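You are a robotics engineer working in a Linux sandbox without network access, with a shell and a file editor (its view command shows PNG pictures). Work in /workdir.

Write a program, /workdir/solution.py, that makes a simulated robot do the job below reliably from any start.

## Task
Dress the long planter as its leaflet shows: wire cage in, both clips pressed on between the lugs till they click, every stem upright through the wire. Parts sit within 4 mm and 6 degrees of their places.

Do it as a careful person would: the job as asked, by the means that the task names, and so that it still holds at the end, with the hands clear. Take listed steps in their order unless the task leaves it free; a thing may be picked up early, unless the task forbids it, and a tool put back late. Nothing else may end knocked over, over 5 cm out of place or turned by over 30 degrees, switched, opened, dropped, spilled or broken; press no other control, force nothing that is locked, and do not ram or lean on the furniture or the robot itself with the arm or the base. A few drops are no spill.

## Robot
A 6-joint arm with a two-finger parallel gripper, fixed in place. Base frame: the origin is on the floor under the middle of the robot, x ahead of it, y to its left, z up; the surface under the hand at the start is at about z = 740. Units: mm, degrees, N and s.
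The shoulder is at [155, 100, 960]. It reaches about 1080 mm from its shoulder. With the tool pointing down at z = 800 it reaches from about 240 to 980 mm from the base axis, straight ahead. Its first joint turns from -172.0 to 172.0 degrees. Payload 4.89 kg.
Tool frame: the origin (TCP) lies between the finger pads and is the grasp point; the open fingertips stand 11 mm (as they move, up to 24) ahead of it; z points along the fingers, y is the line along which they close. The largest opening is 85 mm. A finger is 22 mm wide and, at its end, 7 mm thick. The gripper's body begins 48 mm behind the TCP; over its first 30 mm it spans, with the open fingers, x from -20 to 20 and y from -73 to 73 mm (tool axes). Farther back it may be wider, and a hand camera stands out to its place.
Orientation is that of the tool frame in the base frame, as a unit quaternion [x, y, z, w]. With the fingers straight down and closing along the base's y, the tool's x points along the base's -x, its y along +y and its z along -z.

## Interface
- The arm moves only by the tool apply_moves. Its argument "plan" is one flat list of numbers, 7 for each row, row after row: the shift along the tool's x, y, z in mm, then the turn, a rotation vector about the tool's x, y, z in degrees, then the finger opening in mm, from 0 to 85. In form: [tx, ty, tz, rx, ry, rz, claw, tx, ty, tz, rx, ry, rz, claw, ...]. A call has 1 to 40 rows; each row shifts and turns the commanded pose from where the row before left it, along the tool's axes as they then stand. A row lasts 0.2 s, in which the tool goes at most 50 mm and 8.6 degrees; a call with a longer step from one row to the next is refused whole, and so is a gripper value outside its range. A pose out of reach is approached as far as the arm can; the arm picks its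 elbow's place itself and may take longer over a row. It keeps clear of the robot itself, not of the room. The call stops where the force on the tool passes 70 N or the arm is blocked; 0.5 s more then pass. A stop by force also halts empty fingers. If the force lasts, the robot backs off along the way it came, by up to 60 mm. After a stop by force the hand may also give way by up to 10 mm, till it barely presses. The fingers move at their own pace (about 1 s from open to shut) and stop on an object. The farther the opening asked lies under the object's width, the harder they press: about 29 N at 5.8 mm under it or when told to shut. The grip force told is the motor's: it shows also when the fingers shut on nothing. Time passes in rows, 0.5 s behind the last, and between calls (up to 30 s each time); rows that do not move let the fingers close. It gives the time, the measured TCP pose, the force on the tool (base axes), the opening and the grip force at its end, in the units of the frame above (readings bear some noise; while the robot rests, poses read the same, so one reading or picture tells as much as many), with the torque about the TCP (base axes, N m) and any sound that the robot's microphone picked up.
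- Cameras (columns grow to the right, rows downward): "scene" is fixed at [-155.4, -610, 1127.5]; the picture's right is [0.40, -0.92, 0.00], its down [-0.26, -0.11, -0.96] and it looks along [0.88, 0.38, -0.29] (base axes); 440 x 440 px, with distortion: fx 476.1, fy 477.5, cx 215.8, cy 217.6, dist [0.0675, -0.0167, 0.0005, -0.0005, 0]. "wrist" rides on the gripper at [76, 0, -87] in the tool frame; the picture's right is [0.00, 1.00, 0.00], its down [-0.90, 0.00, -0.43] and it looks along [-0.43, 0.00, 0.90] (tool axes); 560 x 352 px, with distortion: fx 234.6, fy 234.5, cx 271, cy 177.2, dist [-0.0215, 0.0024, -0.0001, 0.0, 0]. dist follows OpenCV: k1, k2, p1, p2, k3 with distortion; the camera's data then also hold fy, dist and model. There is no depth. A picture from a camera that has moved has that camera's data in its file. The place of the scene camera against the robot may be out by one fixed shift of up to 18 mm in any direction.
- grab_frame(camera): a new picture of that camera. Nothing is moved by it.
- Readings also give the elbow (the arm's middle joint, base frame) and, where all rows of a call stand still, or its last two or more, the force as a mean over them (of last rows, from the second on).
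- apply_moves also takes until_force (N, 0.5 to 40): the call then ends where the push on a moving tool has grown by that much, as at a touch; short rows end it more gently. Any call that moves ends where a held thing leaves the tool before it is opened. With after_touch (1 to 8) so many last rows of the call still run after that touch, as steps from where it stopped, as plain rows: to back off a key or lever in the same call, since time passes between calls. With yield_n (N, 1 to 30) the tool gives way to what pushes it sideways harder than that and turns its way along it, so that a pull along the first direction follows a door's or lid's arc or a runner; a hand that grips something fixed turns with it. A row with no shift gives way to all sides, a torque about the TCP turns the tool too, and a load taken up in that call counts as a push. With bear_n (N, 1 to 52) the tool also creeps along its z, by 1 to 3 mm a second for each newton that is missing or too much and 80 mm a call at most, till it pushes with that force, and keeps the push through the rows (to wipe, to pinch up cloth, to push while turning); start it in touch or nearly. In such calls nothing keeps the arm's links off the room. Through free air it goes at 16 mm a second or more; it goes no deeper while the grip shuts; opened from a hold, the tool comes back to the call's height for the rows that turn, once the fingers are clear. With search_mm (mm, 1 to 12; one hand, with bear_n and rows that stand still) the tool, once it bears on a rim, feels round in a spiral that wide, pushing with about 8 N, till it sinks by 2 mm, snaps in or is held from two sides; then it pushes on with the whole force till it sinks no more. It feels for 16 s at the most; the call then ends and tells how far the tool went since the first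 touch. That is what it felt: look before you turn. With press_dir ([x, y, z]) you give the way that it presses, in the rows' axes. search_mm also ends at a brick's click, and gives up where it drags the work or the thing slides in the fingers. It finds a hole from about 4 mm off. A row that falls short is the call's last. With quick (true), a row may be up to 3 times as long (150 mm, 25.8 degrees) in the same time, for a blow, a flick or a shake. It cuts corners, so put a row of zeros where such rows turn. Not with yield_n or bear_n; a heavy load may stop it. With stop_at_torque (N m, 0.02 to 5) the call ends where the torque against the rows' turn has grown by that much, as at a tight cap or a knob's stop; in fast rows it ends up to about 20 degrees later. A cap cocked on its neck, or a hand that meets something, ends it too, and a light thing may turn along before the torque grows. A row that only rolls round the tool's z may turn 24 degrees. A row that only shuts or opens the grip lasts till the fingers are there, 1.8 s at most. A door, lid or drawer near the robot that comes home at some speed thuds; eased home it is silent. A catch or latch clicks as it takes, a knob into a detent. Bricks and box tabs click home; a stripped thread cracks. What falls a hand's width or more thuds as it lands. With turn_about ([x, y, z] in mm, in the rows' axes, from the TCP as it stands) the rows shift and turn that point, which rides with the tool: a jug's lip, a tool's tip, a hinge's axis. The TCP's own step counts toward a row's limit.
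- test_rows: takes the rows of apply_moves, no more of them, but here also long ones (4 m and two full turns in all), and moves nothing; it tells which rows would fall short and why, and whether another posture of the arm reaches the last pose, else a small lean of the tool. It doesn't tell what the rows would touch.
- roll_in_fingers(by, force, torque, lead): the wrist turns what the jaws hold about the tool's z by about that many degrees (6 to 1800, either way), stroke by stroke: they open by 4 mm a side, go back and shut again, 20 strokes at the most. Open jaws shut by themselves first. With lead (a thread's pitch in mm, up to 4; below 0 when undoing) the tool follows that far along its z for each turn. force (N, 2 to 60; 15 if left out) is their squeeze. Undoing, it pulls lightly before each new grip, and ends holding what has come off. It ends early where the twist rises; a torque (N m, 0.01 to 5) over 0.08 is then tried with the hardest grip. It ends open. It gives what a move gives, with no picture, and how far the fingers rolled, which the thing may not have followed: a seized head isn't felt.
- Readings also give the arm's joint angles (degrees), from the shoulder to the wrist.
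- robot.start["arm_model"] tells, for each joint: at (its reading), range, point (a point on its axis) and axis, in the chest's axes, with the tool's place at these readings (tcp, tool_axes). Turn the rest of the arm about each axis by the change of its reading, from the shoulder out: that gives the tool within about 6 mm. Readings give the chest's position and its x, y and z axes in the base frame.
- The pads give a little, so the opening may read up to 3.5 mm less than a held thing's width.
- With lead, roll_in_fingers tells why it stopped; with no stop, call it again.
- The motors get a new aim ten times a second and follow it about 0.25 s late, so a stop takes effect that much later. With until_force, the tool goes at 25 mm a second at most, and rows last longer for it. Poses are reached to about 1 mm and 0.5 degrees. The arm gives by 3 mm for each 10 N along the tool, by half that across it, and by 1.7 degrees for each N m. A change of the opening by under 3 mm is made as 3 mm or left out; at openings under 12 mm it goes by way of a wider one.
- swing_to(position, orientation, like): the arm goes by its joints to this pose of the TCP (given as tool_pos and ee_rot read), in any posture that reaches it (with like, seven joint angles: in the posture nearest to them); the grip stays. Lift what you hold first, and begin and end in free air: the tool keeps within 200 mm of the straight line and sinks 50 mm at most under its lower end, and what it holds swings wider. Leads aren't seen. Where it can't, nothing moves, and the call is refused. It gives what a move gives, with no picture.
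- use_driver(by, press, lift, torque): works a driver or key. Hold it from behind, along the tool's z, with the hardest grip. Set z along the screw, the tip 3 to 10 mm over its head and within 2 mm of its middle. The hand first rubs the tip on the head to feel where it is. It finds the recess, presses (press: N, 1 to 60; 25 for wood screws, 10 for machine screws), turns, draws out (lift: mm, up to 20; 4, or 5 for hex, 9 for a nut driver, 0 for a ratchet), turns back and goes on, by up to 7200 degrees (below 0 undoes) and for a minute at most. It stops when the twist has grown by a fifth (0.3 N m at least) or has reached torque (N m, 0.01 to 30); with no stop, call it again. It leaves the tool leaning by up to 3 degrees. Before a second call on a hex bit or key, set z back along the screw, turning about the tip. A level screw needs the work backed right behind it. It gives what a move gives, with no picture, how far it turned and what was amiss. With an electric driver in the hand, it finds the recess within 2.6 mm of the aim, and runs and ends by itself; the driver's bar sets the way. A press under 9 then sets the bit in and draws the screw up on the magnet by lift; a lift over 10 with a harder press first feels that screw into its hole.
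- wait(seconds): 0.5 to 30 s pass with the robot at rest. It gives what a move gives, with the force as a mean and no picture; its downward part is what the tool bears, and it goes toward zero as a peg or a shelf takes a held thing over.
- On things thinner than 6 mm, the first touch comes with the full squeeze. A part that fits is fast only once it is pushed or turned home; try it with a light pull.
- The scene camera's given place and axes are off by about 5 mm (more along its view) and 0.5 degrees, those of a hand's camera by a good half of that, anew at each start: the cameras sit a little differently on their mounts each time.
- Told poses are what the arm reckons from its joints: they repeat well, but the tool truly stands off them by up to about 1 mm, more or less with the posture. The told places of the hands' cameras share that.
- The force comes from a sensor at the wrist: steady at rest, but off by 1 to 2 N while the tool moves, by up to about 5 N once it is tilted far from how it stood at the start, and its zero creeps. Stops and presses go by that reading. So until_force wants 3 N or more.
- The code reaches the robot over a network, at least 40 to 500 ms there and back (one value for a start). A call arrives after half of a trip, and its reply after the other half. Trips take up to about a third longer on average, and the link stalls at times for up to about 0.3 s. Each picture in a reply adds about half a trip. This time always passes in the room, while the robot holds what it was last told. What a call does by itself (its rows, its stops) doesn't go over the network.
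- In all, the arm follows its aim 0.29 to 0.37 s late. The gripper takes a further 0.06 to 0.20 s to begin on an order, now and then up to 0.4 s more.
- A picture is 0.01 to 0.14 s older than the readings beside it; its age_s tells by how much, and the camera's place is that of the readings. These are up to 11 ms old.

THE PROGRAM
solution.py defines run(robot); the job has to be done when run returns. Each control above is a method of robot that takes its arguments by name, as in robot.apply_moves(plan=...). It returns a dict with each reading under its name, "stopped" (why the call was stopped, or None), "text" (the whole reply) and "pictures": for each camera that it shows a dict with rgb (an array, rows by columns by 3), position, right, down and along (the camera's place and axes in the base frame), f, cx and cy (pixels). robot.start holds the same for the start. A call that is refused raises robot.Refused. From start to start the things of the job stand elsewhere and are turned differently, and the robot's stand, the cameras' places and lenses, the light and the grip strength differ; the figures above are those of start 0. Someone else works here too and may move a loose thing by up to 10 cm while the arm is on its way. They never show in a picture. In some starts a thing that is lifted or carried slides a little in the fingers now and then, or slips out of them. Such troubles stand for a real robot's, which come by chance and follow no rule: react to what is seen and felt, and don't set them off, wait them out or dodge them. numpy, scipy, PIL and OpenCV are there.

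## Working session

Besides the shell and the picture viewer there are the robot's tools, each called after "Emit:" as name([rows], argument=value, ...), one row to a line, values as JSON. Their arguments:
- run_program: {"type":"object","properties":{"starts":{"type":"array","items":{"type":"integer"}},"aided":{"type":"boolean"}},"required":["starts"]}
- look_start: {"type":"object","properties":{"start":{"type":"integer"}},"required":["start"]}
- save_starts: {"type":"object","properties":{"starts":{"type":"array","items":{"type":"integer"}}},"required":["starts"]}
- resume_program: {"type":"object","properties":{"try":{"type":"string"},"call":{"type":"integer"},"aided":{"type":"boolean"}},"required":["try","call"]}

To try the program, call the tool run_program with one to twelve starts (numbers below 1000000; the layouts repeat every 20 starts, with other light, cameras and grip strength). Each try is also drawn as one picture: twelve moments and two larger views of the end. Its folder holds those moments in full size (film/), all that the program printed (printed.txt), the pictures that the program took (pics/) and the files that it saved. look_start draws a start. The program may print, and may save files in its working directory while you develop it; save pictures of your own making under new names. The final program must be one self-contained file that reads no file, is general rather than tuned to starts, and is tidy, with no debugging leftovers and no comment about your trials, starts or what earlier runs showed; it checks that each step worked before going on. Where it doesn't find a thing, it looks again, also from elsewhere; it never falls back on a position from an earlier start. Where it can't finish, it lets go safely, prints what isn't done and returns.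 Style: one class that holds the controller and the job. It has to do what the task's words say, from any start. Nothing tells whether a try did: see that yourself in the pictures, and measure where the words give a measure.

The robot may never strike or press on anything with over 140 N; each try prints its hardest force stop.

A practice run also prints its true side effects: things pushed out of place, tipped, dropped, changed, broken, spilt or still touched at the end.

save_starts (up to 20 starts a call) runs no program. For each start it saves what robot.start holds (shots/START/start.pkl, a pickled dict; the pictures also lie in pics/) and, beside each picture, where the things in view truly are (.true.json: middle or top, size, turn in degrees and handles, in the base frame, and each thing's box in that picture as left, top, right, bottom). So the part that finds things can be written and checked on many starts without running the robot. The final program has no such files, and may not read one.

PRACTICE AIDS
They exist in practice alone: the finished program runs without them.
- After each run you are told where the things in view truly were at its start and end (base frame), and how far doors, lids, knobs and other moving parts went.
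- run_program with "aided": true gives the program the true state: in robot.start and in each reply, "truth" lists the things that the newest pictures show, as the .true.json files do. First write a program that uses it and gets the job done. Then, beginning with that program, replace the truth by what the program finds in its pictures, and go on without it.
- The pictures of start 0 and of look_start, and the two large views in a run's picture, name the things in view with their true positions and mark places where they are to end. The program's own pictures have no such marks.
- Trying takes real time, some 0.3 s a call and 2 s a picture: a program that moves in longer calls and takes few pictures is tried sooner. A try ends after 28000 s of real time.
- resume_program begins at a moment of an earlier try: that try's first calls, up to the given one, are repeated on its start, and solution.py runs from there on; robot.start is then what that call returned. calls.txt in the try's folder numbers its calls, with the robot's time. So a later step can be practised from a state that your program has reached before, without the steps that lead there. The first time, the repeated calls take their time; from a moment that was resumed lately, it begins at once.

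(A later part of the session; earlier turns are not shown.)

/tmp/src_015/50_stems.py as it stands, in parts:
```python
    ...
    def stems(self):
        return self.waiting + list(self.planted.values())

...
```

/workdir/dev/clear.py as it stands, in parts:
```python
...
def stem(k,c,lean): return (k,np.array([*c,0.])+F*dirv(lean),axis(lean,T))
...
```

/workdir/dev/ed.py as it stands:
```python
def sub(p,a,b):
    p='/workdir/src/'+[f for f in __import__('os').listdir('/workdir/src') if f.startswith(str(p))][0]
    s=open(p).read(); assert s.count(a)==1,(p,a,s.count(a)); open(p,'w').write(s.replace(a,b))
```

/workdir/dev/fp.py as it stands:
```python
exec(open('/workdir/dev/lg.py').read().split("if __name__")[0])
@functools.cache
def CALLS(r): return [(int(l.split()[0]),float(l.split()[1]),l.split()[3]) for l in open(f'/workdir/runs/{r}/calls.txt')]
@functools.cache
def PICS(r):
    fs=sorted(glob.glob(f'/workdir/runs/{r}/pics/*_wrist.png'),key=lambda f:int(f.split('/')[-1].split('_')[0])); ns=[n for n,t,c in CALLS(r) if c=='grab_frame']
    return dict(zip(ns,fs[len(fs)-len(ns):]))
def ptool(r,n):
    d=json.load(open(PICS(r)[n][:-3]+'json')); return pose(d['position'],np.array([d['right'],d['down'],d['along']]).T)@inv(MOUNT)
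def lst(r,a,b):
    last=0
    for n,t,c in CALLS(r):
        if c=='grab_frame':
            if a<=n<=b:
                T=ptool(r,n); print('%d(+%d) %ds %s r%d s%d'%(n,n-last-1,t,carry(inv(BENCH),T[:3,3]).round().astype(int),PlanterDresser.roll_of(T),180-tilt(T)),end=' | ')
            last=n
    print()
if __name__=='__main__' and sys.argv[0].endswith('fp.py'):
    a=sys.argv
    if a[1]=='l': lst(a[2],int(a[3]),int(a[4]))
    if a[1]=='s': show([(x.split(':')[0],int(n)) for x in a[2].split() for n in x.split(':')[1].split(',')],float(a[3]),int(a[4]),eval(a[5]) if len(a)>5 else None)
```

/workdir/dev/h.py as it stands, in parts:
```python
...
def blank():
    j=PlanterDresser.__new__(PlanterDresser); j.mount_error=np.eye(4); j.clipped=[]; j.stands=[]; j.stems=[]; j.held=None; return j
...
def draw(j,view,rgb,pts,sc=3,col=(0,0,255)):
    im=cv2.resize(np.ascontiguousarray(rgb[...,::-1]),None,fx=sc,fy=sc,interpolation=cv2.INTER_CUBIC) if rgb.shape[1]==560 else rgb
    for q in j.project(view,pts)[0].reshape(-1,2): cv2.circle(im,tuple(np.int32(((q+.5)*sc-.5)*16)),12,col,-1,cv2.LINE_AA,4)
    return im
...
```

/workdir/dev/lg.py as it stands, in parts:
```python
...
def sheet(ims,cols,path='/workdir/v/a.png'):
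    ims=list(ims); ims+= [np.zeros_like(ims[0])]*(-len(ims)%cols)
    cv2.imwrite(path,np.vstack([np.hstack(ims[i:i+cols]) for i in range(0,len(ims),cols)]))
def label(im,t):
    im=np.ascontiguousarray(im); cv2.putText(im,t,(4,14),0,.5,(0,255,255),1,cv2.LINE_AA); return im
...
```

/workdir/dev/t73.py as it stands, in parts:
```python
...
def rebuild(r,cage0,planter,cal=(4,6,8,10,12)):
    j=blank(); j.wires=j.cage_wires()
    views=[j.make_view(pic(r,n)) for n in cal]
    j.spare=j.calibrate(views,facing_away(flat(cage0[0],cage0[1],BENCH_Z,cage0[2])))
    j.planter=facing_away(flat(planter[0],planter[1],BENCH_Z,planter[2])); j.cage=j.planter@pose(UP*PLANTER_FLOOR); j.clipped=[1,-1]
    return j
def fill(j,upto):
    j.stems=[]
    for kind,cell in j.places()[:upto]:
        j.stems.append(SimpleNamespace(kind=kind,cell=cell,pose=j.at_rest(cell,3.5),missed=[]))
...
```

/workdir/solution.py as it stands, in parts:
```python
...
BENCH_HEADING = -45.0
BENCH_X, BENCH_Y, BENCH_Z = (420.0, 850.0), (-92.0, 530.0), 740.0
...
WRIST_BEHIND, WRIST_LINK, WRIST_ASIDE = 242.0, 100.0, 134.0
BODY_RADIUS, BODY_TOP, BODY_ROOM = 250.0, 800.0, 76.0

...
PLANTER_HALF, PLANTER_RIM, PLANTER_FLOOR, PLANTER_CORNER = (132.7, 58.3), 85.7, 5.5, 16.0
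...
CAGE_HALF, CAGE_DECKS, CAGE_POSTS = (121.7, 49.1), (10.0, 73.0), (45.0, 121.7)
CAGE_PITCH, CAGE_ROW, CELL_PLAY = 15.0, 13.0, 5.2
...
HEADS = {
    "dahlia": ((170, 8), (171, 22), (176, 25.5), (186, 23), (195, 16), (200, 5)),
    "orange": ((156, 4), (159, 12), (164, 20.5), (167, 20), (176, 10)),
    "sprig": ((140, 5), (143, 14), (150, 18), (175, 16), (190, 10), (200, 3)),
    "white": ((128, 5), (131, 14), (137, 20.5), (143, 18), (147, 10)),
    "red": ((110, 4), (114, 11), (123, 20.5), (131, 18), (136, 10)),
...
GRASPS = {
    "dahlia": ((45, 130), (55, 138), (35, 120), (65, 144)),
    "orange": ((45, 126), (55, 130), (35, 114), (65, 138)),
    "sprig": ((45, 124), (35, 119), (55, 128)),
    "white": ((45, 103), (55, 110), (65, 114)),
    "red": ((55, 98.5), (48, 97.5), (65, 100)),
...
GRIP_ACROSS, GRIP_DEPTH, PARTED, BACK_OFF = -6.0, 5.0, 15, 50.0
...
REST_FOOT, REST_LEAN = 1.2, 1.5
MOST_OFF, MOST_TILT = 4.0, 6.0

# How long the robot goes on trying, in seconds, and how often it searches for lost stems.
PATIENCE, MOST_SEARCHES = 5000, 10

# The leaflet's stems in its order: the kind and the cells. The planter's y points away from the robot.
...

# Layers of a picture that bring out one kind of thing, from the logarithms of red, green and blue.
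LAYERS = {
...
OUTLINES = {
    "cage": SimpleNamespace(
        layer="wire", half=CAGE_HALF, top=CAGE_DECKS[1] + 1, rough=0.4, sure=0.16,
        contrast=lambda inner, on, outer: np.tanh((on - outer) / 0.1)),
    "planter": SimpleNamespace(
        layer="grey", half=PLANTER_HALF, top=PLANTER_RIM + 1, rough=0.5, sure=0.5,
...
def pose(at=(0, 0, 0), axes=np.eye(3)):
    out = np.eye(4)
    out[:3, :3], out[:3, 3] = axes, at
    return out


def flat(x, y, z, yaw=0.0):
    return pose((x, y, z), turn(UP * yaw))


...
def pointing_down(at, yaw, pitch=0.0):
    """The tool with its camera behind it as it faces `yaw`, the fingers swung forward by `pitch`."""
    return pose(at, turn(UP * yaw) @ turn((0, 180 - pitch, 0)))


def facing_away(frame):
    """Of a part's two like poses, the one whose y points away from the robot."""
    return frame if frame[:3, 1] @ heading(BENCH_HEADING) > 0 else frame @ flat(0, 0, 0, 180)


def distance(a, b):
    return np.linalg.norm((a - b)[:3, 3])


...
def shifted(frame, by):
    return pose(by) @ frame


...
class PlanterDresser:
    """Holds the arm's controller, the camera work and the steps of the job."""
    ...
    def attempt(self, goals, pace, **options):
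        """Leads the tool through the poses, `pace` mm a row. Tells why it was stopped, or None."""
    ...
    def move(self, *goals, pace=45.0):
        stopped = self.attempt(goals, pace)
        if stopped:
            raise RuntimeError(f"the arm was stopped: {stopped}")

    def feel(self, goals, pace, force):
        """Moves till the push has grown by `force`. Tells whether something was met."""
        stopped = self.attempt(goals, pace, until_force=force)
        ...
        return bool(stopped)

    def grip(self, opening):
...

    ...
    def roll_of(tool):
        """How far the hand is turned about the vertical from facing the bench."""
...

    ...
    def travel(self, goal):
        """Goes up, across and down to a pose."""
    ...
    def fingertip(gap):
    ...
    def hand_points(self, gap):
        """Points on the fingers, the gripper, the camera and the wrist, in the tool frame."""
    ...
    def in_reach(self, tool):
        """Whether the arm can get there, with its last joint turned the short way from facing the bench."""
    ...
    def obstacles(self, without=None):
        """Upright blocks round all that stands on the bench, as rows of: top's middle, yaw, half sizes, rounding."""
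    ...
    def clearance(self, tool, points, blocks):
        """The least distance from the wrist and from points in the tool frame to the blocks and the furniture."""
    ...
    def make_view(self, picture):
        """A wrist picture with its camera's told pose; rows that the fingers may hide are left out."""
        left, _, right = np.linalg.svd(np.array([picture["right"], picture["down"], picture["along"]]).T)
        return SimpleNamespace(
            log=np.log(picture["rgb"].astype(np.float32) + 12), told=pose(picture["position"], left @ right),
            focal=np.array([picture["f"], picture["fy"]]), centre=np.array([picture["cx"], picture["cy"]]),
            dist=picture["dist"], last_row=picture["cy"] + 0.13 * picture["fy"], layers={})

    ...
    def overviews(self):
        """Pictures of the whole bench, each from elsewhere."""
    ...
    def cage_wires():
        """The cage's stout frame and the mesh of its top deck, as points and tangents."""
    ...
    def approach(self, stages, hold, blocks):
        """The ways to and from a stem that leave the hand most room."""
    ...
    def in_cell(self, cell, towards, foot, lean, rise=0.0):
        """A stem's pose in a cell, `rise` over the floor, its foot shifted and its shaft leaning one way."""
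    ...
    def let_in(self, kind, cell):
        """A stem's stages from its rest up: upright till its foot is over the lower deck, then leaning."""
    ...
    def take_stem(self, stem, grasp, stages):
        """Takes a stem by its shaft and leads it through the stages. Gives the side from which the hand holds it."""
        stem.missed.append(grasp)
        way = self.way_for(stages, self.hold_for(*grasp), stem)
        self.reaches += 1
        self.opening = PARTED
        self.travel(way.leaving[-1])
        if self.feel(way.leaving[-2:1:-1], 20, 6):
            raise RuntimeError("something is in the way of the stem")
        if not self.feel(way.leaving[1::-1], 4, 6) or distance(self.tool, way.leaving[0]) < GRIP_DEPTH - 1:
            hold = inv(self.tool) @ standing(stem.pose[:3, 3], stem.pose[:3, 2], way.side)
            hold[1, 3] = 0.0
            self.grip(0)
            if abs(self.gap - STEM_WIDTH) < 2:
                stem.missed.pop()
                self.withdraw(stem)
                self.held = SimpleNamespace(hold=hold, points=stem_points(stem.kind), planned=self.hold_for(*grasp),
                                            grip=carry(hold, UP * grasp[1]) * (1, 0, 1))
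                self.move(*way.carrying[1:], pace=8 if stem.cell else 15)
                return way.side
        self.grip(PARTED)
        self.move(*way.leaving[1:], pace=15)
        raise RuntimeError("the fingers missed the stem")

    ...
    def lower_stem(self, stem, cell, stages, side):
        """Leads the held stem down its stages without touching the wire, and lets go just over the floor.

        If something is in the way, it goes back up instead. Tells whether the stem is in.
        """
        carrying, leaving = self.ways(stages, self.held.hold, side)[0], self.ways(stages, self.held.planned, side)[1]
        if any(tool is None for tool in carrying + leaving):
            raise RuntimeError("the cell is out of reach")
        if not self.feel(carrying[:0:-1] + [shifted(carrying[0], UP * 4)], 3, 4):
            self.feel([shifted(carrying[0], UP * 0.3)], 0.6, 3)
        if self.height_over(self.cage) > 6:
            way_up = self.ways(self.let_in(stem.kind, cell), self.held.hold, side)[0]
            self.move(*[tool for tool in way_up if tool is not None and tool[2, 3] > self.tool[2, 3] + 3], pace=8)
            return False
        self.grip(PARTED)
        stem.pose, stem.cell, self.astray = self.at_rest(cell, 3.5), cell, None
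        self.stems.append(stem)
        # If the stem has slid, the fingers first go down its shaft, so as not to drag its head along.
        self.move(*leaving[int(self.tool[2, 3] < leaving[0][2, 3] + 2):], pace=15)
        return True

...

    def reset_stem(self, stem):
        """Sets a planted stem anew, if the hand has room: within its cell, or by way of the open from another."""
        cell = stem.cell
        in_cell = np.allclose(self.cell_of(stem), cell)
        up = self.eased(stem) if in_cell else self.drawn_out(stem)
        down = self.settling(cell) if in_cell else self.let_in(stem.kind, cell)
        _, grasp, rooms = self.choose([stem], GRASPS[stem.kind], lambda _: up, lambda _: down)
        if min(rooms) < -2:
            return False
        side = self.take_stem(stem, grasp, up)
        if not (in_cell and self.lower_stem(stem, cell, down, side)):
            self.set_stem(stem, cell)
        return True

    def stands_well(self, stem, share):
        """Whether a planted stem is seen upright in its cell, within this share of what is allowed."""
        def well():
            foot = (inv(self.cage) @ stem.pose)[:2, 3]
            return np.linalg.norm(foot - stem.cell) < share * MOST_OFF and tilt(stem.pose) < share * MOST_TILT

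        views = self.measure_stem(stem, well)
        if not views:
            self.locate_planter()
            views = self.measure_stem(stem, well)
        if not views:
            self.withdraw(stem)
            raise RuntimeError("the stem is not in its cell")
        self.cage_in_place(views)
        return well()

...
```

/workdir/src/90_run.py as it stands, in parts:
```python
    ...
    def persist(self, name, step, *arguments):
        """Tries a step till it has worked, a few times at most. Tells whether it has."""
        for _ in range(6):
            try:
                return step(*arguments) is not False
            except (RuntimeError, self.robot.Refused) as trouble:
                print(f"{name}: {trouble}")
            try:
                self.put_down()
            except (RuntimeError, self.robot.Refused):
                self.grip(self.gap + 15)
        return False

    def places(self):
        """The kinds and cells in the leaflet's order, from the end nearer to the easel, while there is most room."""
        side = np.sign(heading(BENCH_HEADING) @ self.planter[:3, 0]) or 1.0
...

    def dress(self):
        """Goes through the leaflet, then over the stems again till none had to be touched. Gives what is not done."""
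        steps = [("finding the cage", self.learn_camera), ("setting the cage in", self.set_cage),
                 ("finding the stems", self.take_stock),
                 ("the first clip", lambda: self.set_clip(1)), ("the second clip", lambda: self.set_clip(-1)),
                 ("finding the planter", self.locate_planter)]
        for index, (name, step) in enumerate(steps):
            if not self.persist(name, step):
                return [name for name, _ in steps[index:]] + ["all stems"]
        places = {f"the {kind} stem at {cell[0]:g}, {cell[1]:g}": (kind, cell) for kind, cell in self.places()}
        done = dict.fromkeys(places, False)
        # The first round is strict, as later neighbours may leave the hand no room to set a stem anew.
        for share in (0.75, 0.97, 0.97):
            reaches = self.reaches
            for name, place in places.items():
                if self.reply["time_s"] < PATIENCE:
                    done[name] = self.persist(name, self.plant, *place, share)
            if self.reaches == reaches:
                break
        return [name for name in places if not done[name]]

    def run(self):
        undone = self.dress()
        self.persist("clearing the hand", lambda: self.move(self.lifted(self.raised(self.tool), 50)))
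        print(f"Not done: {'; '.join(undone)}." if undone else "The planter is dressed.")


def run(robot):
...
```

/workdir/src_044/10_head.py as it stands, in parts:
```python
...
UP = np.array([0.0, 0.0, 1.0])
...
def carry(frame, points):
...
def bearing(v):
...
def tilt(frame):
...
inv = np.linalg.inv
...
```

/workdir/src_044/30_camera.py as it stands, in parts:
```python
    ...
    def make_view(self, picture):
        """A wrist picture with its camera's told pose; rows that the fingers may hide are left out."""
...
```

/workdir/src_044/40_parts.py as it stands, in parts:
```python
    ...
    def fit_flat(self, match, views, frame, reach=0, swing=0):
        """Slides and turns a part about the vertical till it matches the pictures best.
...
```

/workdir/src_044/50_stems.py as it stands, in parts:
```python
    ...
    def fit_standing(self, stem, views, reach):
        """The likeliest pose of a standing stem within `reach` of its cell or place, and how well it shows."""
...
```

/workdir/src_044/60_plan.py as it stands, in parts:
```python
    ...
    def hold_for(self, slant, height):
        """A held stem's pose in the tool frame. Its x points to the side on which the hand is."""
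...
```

View /workdir/v/a.png

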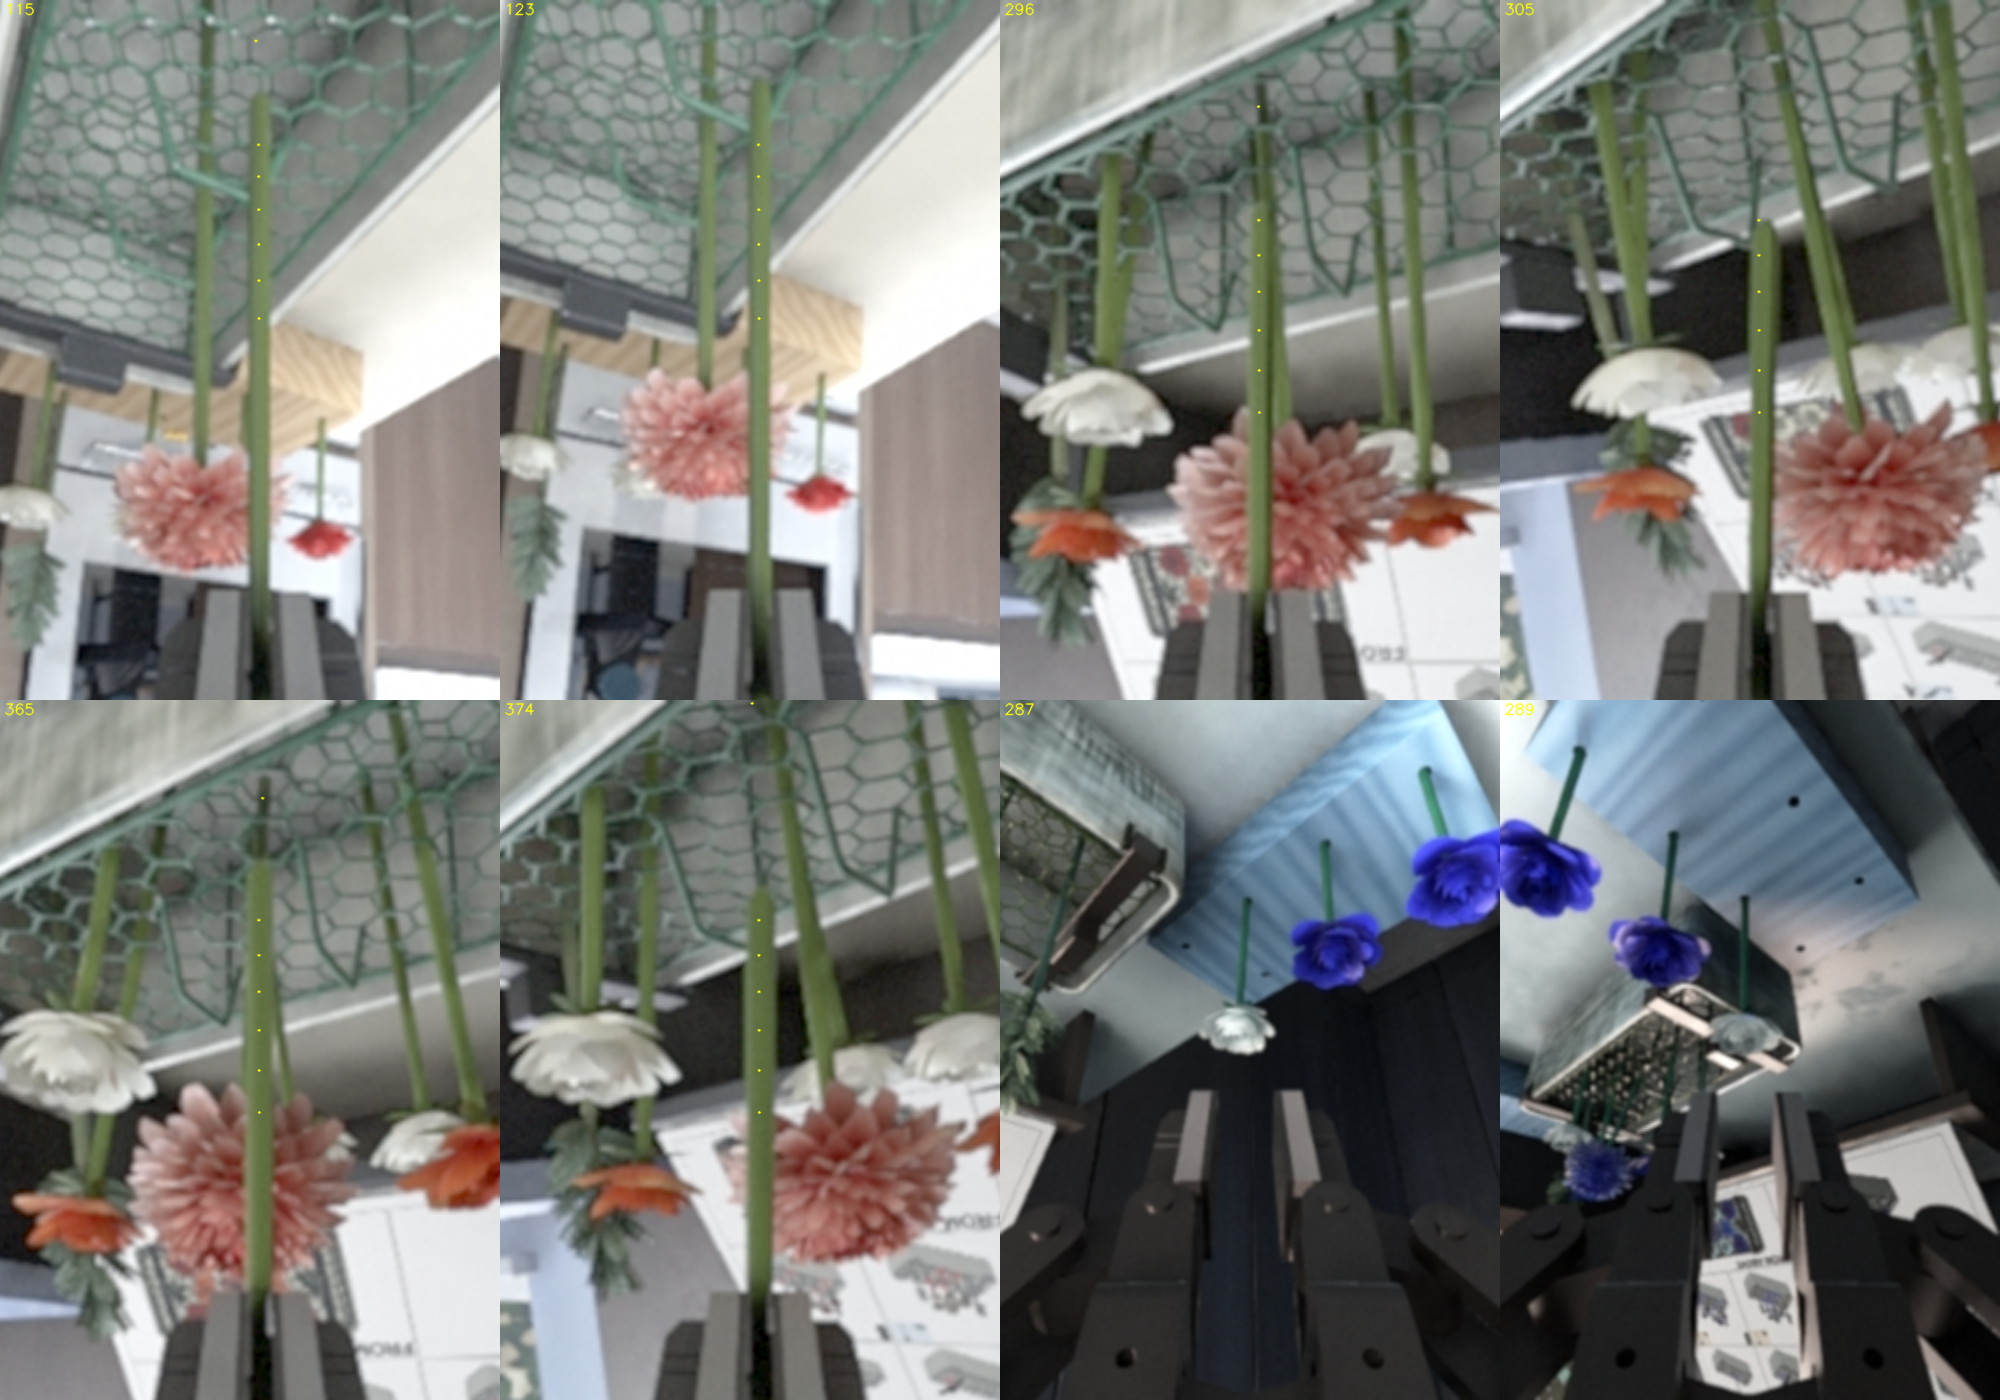

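```bash
cd /workdir && cat > dev/t90.py <<'E'
exec(open('/workdir/dev/t73.py').read())
r='044_start117'
j=rebuild(r,(497,-195,-135),(657,-318,-134)); fill(j,8)
j.cage=j.fit_flat(j.cage_match,[j.make_view(pic(r,n)) for n in (281,283,285)],j.cage,4,1.5)[0]
for ns in ((146,148),(165,167),(240,242),(260,263),(281,283,285),(283,296),(339,341,343,345),(396,398,400,402)):
    views=[j.make_view(pic(r,n)) for n in ns]; out=[]
    for k in (0,2,6):
        fill(j,8); s=j.stems[k]
        f=j.fit_standing(s,views,6); C=inv(j.cage)@f.pose
        out.append('%s %s d%.1f %s t%.1f>%d'%(s.kind[0],f.clear,f.doubt,(C[:2,3]-s.cell).round(1),tilt(C),bearing(C[:3,2])))
    print(ns,' | '.join(out))
ims=[]
for n in (296,303,305,312,314,363,365,372):
    v=j.make_view(pic(r,n)); T=ptool(r,n)
    P=carry(T@j.hold_for(45,103),np.arange(0,60,10)[:,None]*UP)
    im=draw(j,v,pic(r,n)['rgb'],np.vstack([P,carry(j.cage,[(-22.5,-39,73)])]),col=(0,0,255)); ims.append(label(im[:1056,610:1010],str(n)))
sheet(ims,8)
E
python3 dev/t90.py; grep -n "def learn_camera" -A16 src/70_fit.py; grep -n "def find(" -A22 src/*.py
```

```text
(146, 148) d False d63.2 [ 0.1 -0.5] t3.3>177 | o False d63.2 [ 0.1 -0.9] t3.1>-141 | w False d63.2 [ 0.  -1.2] t4.4>76
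(165, 167) d False d44.7 [-2.1  7.8] t10.6>-80 | o True d0.7 [-1.7 -0.1] t3.0>-74 | w False d63.2 [-0.  -1.2] t0.8>45
(240, 242) d False d63.2 [ 1.1 -0. ] t3.5>-47 | o True d0.7 [-1.9 -0.6] t2.6>-63 | w False d63.2 [ 0.  -1.2] t3.4>36
(260, 263) d False d44.7 [-4.3  5.8] t8.6>-36 | o True d0.6 [-1.  -1.2] t2.7>-66 | w True d0.7 [ 1.3 -0.8] t3.3>-101
(281, 283, 285) d False d63.2 [5.9 3.2] t7.2>-146 | o False d3.4 [-1.7 -1.1] t2.0>-57 | w True d1.8 [ 0.8 -1. ] t3.1>-97
(283, 296) d False d44.7 [2.  6.4] t7.3>-118 | o True d1.5 [-1.7 -0.8] t3.6>81 | w False d8.7 [ 0.4 -0.8] t4.0>54
(339, 341, 343, 345) d False d63.2 [-0.1 -1.1] t3.1>46 | o True d1.1 [5.8 4.8] t8.9>-150 | w False d6.0 [-0.9  7.1] t8.2>-80
(396, 398, 400, 402) d False d63.2 [0.1 0.3] t3.8>71 | o True d1.3 [5.1 4.1] t7.6>-167 | w False d5.1 [-1.3  6.8] t7.5>-81
22:    def learn_camera(self):
23-        """Calibrates the camera on the cage."""
24-        for cage in self.sightings("cage"):
25-            views = [self.look(carry(cage, UP * CAGE_DECKS[1]), BENCH_HEADING + roll, slant, 250)
26-                     for roll, slant in ((0, 0), (0, -20), (-90, 10), (0, 40), (90, 10))]
27-            cage = self.calibrate(views, cage)
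28-            if min(self.cage_match([view], cage, 0.7) for view in views) > OUTLINES["cage"].sure:
29-                self.spare = cage
30-                return
31-            self.mount_error = np.eye(4)
32-        raise RuntimeError("the cage is not to be found")
33-
34-    def locate_planter(self):
35-        """Finds the planter anew, and with it all that is in it."""
36-        before = self.planter
37-        self.planter, view = self.find("planter", self.planter_match, before)
38-        if self.cage is not None:
src/70_fit.py:12:    def find(self, name, match, expected=None):
src/70_fit.py-13-        """Looks for a part where it is expected, then all over the bench. Gives its pose and a view from close by."""
src/70_fit.py-14-        for frame in itertools.chain([] if expected is None else [expected], self.sightings(name)):
src/70_fit.py-15-            view = self.look(carry(frame, UP * OUTLINES[name].top), BENCH_HEADING, 0)
src/70_fit.py-16-            fitted, score = self.fit_flat(match, [view], frame, 8, 3)
src/70_fit.py-17-            print("find", name, "%.2f %.1f" % (score, distance(fitted, frame)))  # debug
src/70_fit.py-18-            if score > OUTLINES[name].sure:
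src/70_fit.py-19-                return fitted, view
src/70_fit.py-20-        raise RuntimeError(f"the {name} is not to be found")
src/70_fit.py-21-
src/70_fit.py-22-    def learn_camera(self):
src/70_fit.py-23-        """Calibrates the camera on the cage."""
src/70_fit.py-24-        for cage in self.sightings("cage"):
src/70_fit.py-25-            views = [self.look(carry(cage, UP * CAGE_DECKS[1]), BENCH_HEADING + roll, slant, 250)
src/70_fit.py-26-                     for roll, slant in ((0, 0), (0, -20), (-90, 10), (0, 40), (90, 10))]
src/70_fit.py-27-            cage = self.calibrate(views, cage)
src/70_fit.py-28-            if min(self.cage_match([view], cage, 0.7) for view in views) > OUTLINES["cage"].sure:
src/70_fit.py-29-                self.spare = cage
src/70_fit.py-30-                return
src/70_fit.py-31-            self.mount_error = np.eye(4)
src/70_fit.py-32-        raise RuntimeError("the cage is not to be found")
src/70_fit.py-33-
src/70_fit.py-34-    def locate_planter(self):
```

View /workdir/v/a.png

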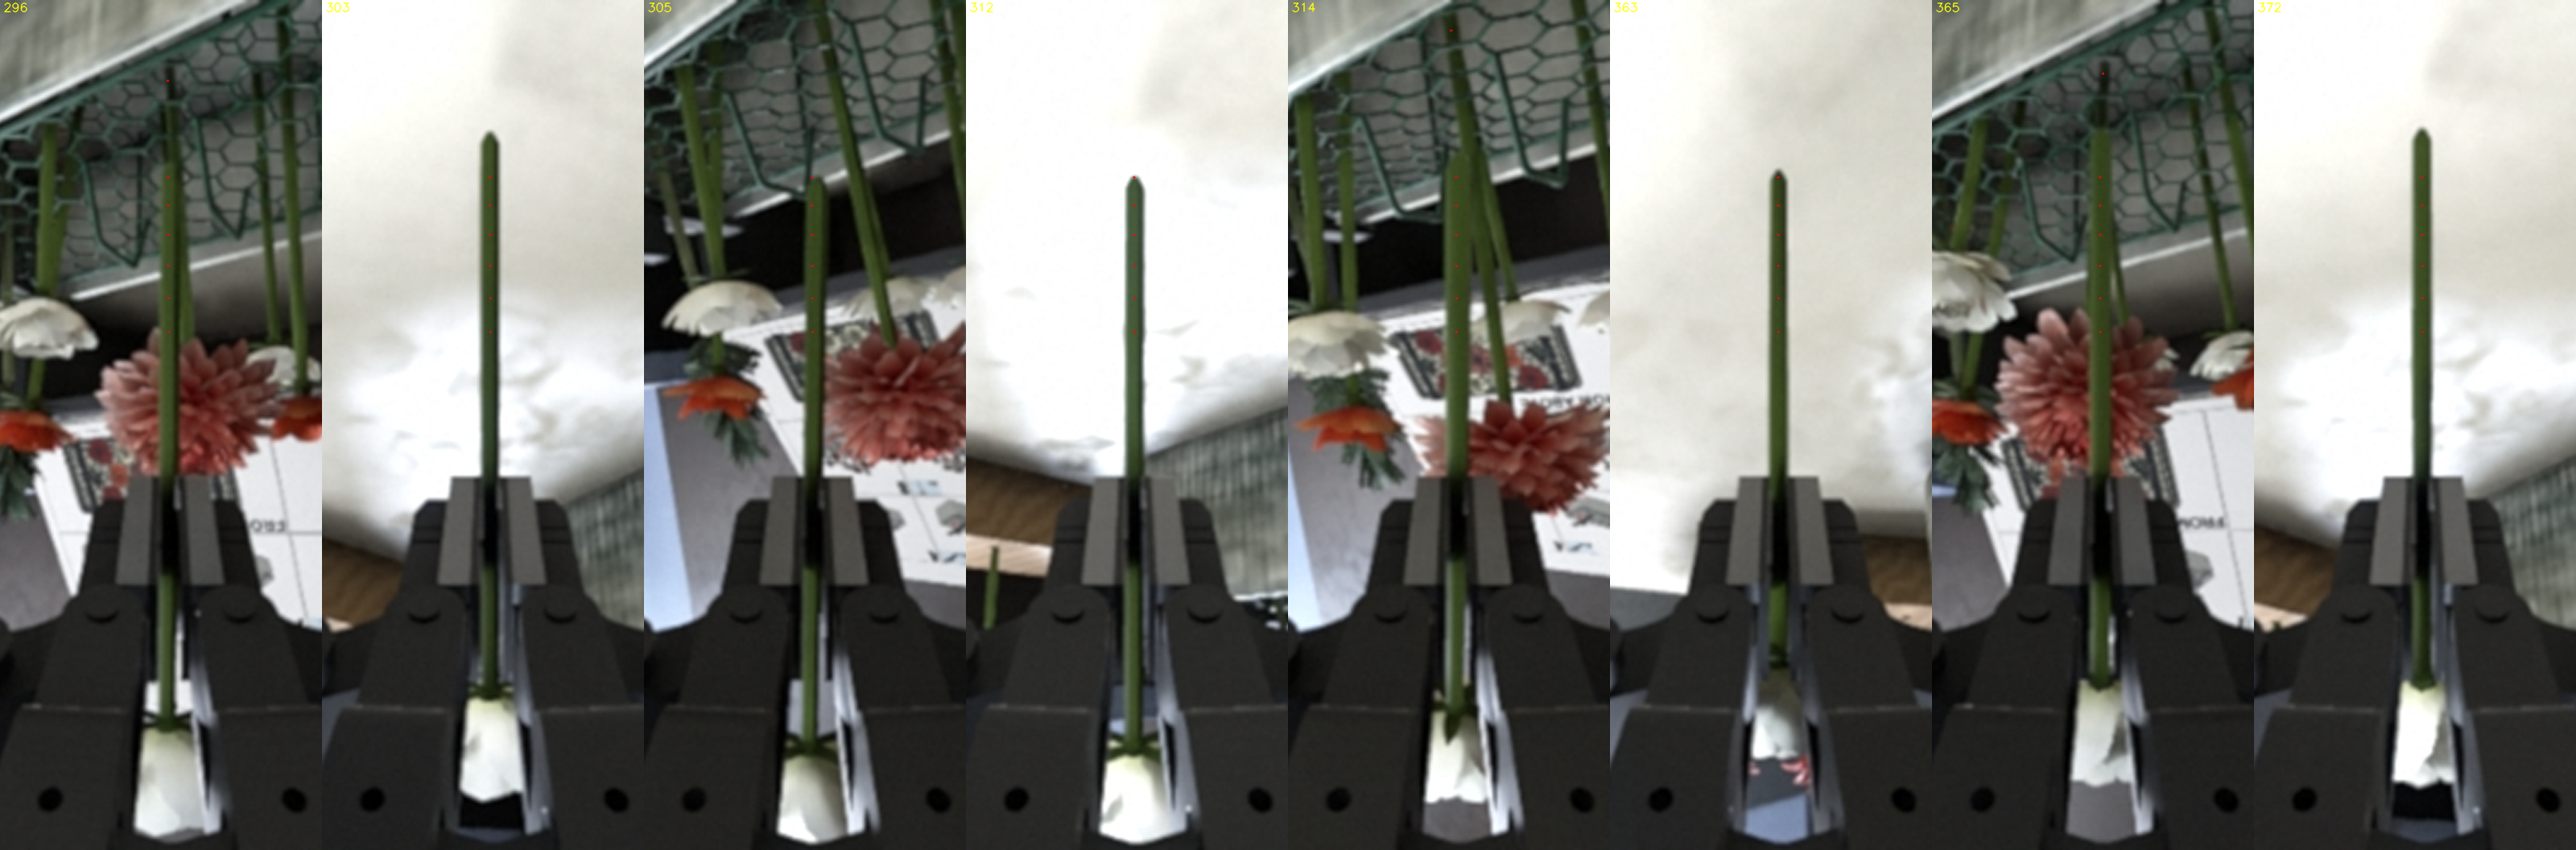

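```bash
cd /workdir && python3 - <<'E'
exec(open('/workdir/dev/ed.py').read())
sub(10,"BODY_RADIUS, BODY_TOP, BODY_ROOM = 250.0, 800.0, 76.0","BODY_RADIUS, BODY_TOP, BODY_ROOM = 250.0, 800.0, 81.0")
sub(10,"PATIENCE, MOST_SEARCHES = 5000, 10","PATIENCE, MOST_SEARCHES = 2400, 10")
sub(10,"""# Layers of a picture that bring""","""# How far a picture's red and blue may stray from its green, as a logarithm, before they are balanced.
MOST_CAST = 0.04

# Layers of a picture that bring""")
sub(20,"self.mount_error = np.eye(4)\n","self.mount_error, self.gain = np.eye(4), np.ones(3, np.float32)\n")
sub(30,"""        return SimpleNamespace(
            log=np.log(picture["rgb"].astype(np.float32) + 12), told=pose(picture["position"], left @ right),
""","""        return SimpleNamespace(
            log=np.log(np.minimum(picture["rgb"] * self.gain, 255) + 12), told=pose(picture["position"], left @ right),
""")
sub(70,'''    def learn_camera(self):
''','''    def balance_colours(self, view):
        """Finds the gains that take a strong colour cast out of all later pictures."""
        cast = np.median(view.log - view.log[..., 1:2], (0, 1))
        gain = self.gain * np.exp(np.clip(cast, -MOST_CAST, MOST_CAST) - cast)
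        self.gain = gain / gain.min()

    def learn_camera(self):
''')
sub(70,'''        """Calibrates the camera on the cage."""
''','''        """Balances the camera's colours and calibrates it on the cage."""
        self.balance_colours(next(self.overviews()))
''')
sub(70,'''            if score > OUTLINES[name].sure:
                return fitted, view
''','''            # A planter that is hidden by its flowers need not show as well, if it is just where it was.
            stayed = frame is expected and distance(fitted, frame) < 2.5 and any(stem.cell for stem in self.stems)
            if score > OUTLINES[name].sure * (0.55 if stayed else 1.0):
                return fitted, view
''')
sub(80,'''        if not self.feel(carrying[:0:-1] + [shifted(carrying[0], UP * 4)], 3, 4):
''','''        self.reaches += 1
        if not self.feel(carrying[:0:-1] + [shifted(carrying[0], UP * 4)], 3, 4):
''')
sub(80,'''    def reset_stem(self, stem):
        """Sets a planted stem anew, if the hand has room: within its cell, or by way of the open from another."""
''','''    def tip_stem(self, stem):
        """Strokes a planted stem's head with shut fingers till it leans to its foot's side. Tells whether it could."""
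        foot = (inv(self.cage) @ stem.pose)[:2, 3] - stem.cell
        off = min(np.linalg.norm(foot), 2.0)
        goal = self.in_cell(stem.cell, bearing(foot), off, np.degrees(np.arctan2(CELL_PLAY - off, CAGE_DECKS[1])))
        start, end = (carry(frame, UP * HEADS[stem.kind][-1][0]) + UP * self.fingertip(0) for frame in (stem.pose, goal))
        points, blocks = self.hand_points(0), self.obstacles(stem)

        def room(tools):
            return min(min(self.clearance(tool, points, blocks), 10) - 99 * (not self.in_reach(tool)) for tool in tools)

        first, last = max(([pointing_down(at, BENCH_HEADING + roll) for at in (start, end)]
                           for roll in sorted(range(-120, 121, 15), key=abs)), key=room)
        print("tip %.0f" % room([first, last]), (end - start).round(), end=" ")  # debug
        if room([first, last]) < -4:
            return False
        self.reaches += 1
        self.opening = 0
        self.travel(shifted(first, UP * 60))
        self.move(shifted(first, UP * 10), pace=8)
        touched = self.feel([shifted(first, -UP * 8)], 0.6, 3)
        print("touch", touched, "%.1f" % (self.tool - first)[2, 3], self.reply["force"], end=" ")  # debug
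        if touched:
            self.attempt([shifted(self.tool, (last - first)[:3, 3] * (1, 1, 0))], 2, bear_n=3)
        print("%.1f" % (self.tool - first)[2, 3], self.reply["force"])  # debug
        self.move(shifted(self.tool, UP * 50), pace=8)
        self.grip(PARTED)
        return touched

    def reset_stem(self, stem):
        """Sets a planted stem anew: within its cell, or by way of the open from another. Tells whether it could.

        Where the hand has no room to grasp it, one that cannot stay as it is gets tipped upright.
        """
''')
sub(80,'''        if min(rooms) < -2:
            return False
''','''        if min(rooms) < -2:
            return in_cell and not self.within(stem, LAX_SHARE) and self.tip_stem(stem)
''')
sub(80,'''    def stands_well(self, stem, share):
        """Whether a planted stem is seen upright in its cell, within this share of what is allowed."""
        def well():
            foot = (inv(self.cage) @ stem.pose)[:2, 3]
            return np.linalg.norm(foot - stem.cell) < share * MOST_OFF and tilt(stem.pose) < share * MOST_TILT

''','''    def within(self, stem, share):
        foot = (inv(self.cage) @ stem.pose)[:2, 3]
        return np.linalg.norm(foot - stem.cell) < share * MOST_OFF and tilt(stem.pose) < share * MOST_TILT

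    def stands_well(self, stem, share):
        """Whether a planted stem is seen upright in its cell, within this share of what is allowed."""
        well = functools.partial(self.within, stem, share)
''')
sub(10,"""MOST_OFF, MOST_TILT = 4.0, 6.0
""","""MOST_OFF, MOST_TILT = 4.0, 6.0

# The shares of these limits that are asked of a fresh stem, while the hand still has room to reset it, and later.
STRICT_SHARE, LAX_SHARE = 0.78, 0.97
""")
sub(90,'''                self.grip(self.gap + 15)
        return False
''','''                self.grip(self.gap + 15)
            if self.reply["time_s"] > PATIENCE:
                break
        return False
''')
sub(90,'''    def dress(self):
''','''    def tend(self, done, place, share):
        """Sees to one place and notes whether it is done. If that took more than one go, the neighbours follow."""
        def see_to(place, share):
            if self.reply["time_s"] < PATIENCE:
                done[place] = self.persist(self.name_of(place), self.plant, *place, share)

        reaches = self.reaches
        see_to(place, share)
        if self.reaches > reaches + 2:
            for other in done:
                if done[other] and 0 < np.hypot(*np.subtract(other[1], place[1])) < 50:
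                    see_to(other, LAX_SHARE)

    @staticmethod
    def name_of(place):
        kind, (x, y) = place
        return f"the {kind} stem at {x:g}, {y:g}"

    def dress(self):
''')
s=open('/workdir/src/90_run.py').read()
a=s.index('        places = {f"the {kind} stem'); b=s.index('    def run(self)')
s=s[:a]+'''        done = dict.fromkeys(self.places(), False)
        for share in (STRICT_SHARE, LAX_SHARE, LAX_SHARE):
            reaches = self.reaches
            for place in done:
                self.tend(done, place, share)
            if self.reaches == reaches:
                break
        return [self.name_of(place) for place in done if not done[place]]

'''+s[b:]
open('/workdir/src/90_run.py','w').write(s)
E
sh build.sh final; awk 'length>120' solution.py; python3 -m py_compile solution.py; cat build.sh; grep -n "self.find(" src/*.py; grep -n "def blank" -A10 dev/*.py | head -20; grep -n "def let_go" -A8 src/*.py; sed -n 1,60p dev/wrap.py
```

```text
        start, end = (carry(frame, UP * HEADS[stem.kind][-1][0]) + UP * self.fingertip(0) for frame in (stem.pose, goal))
cd /workdir
if [ "$1" = final ]; then cat src/*.py | grep -v '# debug$' > solution.py; else cat src/*.py dev/wrap.py > solution.py; fi
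[ "$1" = drop ] && cat dev/drop.py >> solution.py
python3 -m py_compile solution.py
src/70_fit.py:46:        self.planter, view = self.find("planter", self.planter_match, before)
src/70_fit.py:115:        cage = self.find("cage", self.cage_match, seat if tried else None)[0]
src/70_fit.py:203:            frame, view = self.find("clip", match)
dev/h.py:7:def blank():
dev/h.py-8-    j=PlanterDresser.__new__(PlanterDresser); j.mount_error=np.eye(4); j.clipped=[]; j.stands=[]; j.stems=[]; j.held=None; return j
dev/h.py-9-def tr(p,n): return [t for t in p['truth'] if n in t['name']]
dev/h.py-10-def err(F,t): return np.r_[F[:2,3]-t['centre'][:2],wrap(bearing(F[:3,0])-t['yaw'],180)]
dev/h.py-11-SS=(1,2,3,4,5,6,8,9,11,13,15,19)
dev/h.py-12-def draw(j,view,rgb,pts,sc=3,col=(0,0,255)):
dev/h.py-13-    im=cv2.resize(np.ascontiguousarray(rgb[...,::-1]),None,fx=sc,fy=sc,interpolation=cv2.INTER_CUBIC) if rgb.shape[1]==560 else rgb
dev/h.py-14-    for q in j.project(view,pts)[0].reshape(-1,2): cv2.circle(im,tuple(np.int32(((q+.5)*sc-.5)*16)),12,col,-1,cv2.LINE_AA,4)
dev/h.py-15-    return im
dev/h.py-16-MOUNT = pose(CAMERA_AT, turn((0, -25.47, 0)) @ turn(UP * 90))
src/70_fit.py:85:    def let_go(self):
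src/70_fit.py-86-        self.grip(min(self.gap + 15, 85))
src/70_fit.py-87-        self.move(self.lifted(self.tool @ pose(-UP * BACK_OFF), 0), pace=15)
src/70_fit.py-88-        self.move(self.lifted(self.tool, 55))
src/70_fit.py-89-
src/70_fit.py-90-    def gauge_cage(self, view):
src/70_fit.py-91-        """Finds how the cage hangs in the fingers."""
src/70_fit.py-92-        grip = pose(UP * HANDLE_TOP)
src/70_fit.py-93-        start = self.tool @ self.held.hold @ grip


import pickle, sys, traceback, time
CAP = 470
class Enough(BaseException): pass
class Spy:
    def __init__(s, robot):
        s.r = robot; s.start = robot.start; s.Refused = robot.Refused; s.log = []; s.job = None; s.t0 = time.time()
    def __getattr__(s, name):
        def call(**k):
            if len(s.log) >= CAP or time.time() - s.t0 > 2700: raise Enough()
            d = getattr(s.r, name)(**k)
            f = sys._getframe(1); names = []
            while f and f.f_code.co_name != 'run': names.append(f.f_code.co_name); f = f.f_back
            e = {x: d.get(x) for x in ('stopped', 'time_s', 'tool_pos', 'ee_rot', 'force', 'wrist_torque', 'finger_gap', 'truth')}
            e.update(n=len(s.log) + 1, call=name, where='<'.join(names), heard=[x for x in d['text'].split('\n') if 'heard' in x], opts={a: b for a, b in k.items() if a != 'plan'}, real=time.time() - s.t0)
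            j = s.job
            if j: e['state'] = pickle.dumps({k: getattr(j, k) for k in 'mount_error planter cage spare stems stands clipped tool aim gap opening held astray'.split()})
            s.log.append(e)
            return d
        return call
def run(robot):
    import builtins, io
    np.set_printoptions(suppress=True, precision=1, linewidth=200)
    spy = Spy(robot); job = PlanterDresser(spy); spy.job = job
    out = io.StringIO(); globals()['print'] = lambda *a, **k: builtins.print(*a, **k, file=out)
    try: job.run()
    except Enough: print('CAP')
    except Exception: print(traceback.format_exc()[-700:])
    finally:
        pickle.dump(spy.log, open('log.pkl', 'wb')); open('out.txt', 'w').write(out.getvalue())
        builtins.print(out.getvalue().strip().split('\n')[-1][-200:], len(spy.log), 'calls', job.reply['time_s'], 'cpu %.0f real %.0f' % (time.process_time(), time.time() - spy.t0))
```

```bash
cd /workdir && python3 - <<'E'
exec(open('/workdir/dev/ed.py').read())
sub(80,'''        start, end = (carry(frame, UP * HEADS[stem.kind][-1][0]) + UP * self.fingertip(0) for frame in (stem.pose, goal))
''','''        start, end = (carry(frame, UP * HEADS[stem.kind][-1][0]) + UP * self.fingertip(0)
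                      for frame in (stem.pose, goal))
''')
E
sed -i 's/j.mount_error=np.eye(4); j.clipped/j.mount_error=np.eye(4); j.gain=np.ones(3,np.float32); j.clipped/' dev/h.py
cat > dev/tip.py <<'E'

def _dress(self):
    for name, step in (("cam", self.learn_camera), ("cage", self.set_cage), ("stock", self.take_stock), ("planter", self.locate_planter)):
        self.persist(name, step)
    print("gain", self.gain)
    P = self.places()
    for k in (0, 5, 11):
        self.persist("plant", self.plant, *P[k], 1.2)
    for k, flips in ((1, (180, 0)), (0, (180, 0))):
        stem = self.stems[len(self.stems) - 3 + k] if False else next(s for s in self.stems if s.cell == P[(0, 5)[k]][1])
        for flip in flips:
            plain = self.in_cell
            lean = bearing((inv(self.cage) @ stem.pose)[:3, 2])
            if flip: self.in_cell = lambda cell, towards, foot, l, rise=0.0: plain(cell, lean + 180, -foot, np.degrees(np.arctan2(CELL_PLAY + foot, 73)), rise)
            try: self.tip_stem(stem)
            except RuntimeError as e: print("TIP", e)
            self.in_cell = plain
            self.stands_well(stem, 1.3)
    return []
PlanterDresser.dress = _dress
E
sh build.sh; cat dev/tip.py >> solution.py; python3 -m py_compile solution.py
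cat > dev/t91.py <<'E'
exec(open('/workdir/dev/t73.py').read())
import sys
j=blank(); j.wires=j.cage_wires(); j.clipped=[1,-1]
if sys.argv[1]=='a':
    r='044_start118'
    j=rebuild(r,(517,-204,-136),(628,-301,-140)); fill(j,13)
    for n in (411,415):
        f,s=j.fit_flat(j.planter_match,[j.make_view(pic(r,n))],j.planter,8,3); print('planter',n,round(s,2),distance(f,j.planter).round(1),flush=True)
L={'a':((618,-306,-131),(628,-301,-140),(612,-322,-134)),'b':((624,-302,-130),(634,-310,-130),(635,-335,-127))}[sys.argv[1]]
for p in L:
    j.planter=facing_away(flat(p[0],p[1],BENCH_Z,p[2])); j.cage=j.planter@pose(UP*PLANTER_FLOOR)
    for k in (6,8,11,12):
        out=[]
        for BODY_ROOM in (76.,81.):
            fill(j,k); kind,cell=j.places()[k]
            W=[j.approach(j.let_in(kind,cell),j.hold_for(*g),j.obstacles()) for g in GRASPS[kind]]
            out.append(' '.join('%5.1f(r%d)'%(w.room,j.roll_of(w.carrying[0])) if w.room>-99 else 'none' for w in W))
        print(p,kind[0],np.array(cell),' | '.join(out),flush=True)
E
head -5 dev/h.py; (python3 dev/t91.py a > /tmp/a.txt 2>&1 &); (python3 dev/t91.py b > /tmp/b.txt 2>&1 &)
```

```text
import sys,glob,pickle,time,os
sys.path.insert(0,'/workdir/dev')
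src=''.join(open(f).read() for f in sorted(glob.glob('/workdir/src/*.py')))
exec(compile(src,'sol','exec'),globals())
np.set_printoptions(suppress=True,precision=2,linewidth=200)
```

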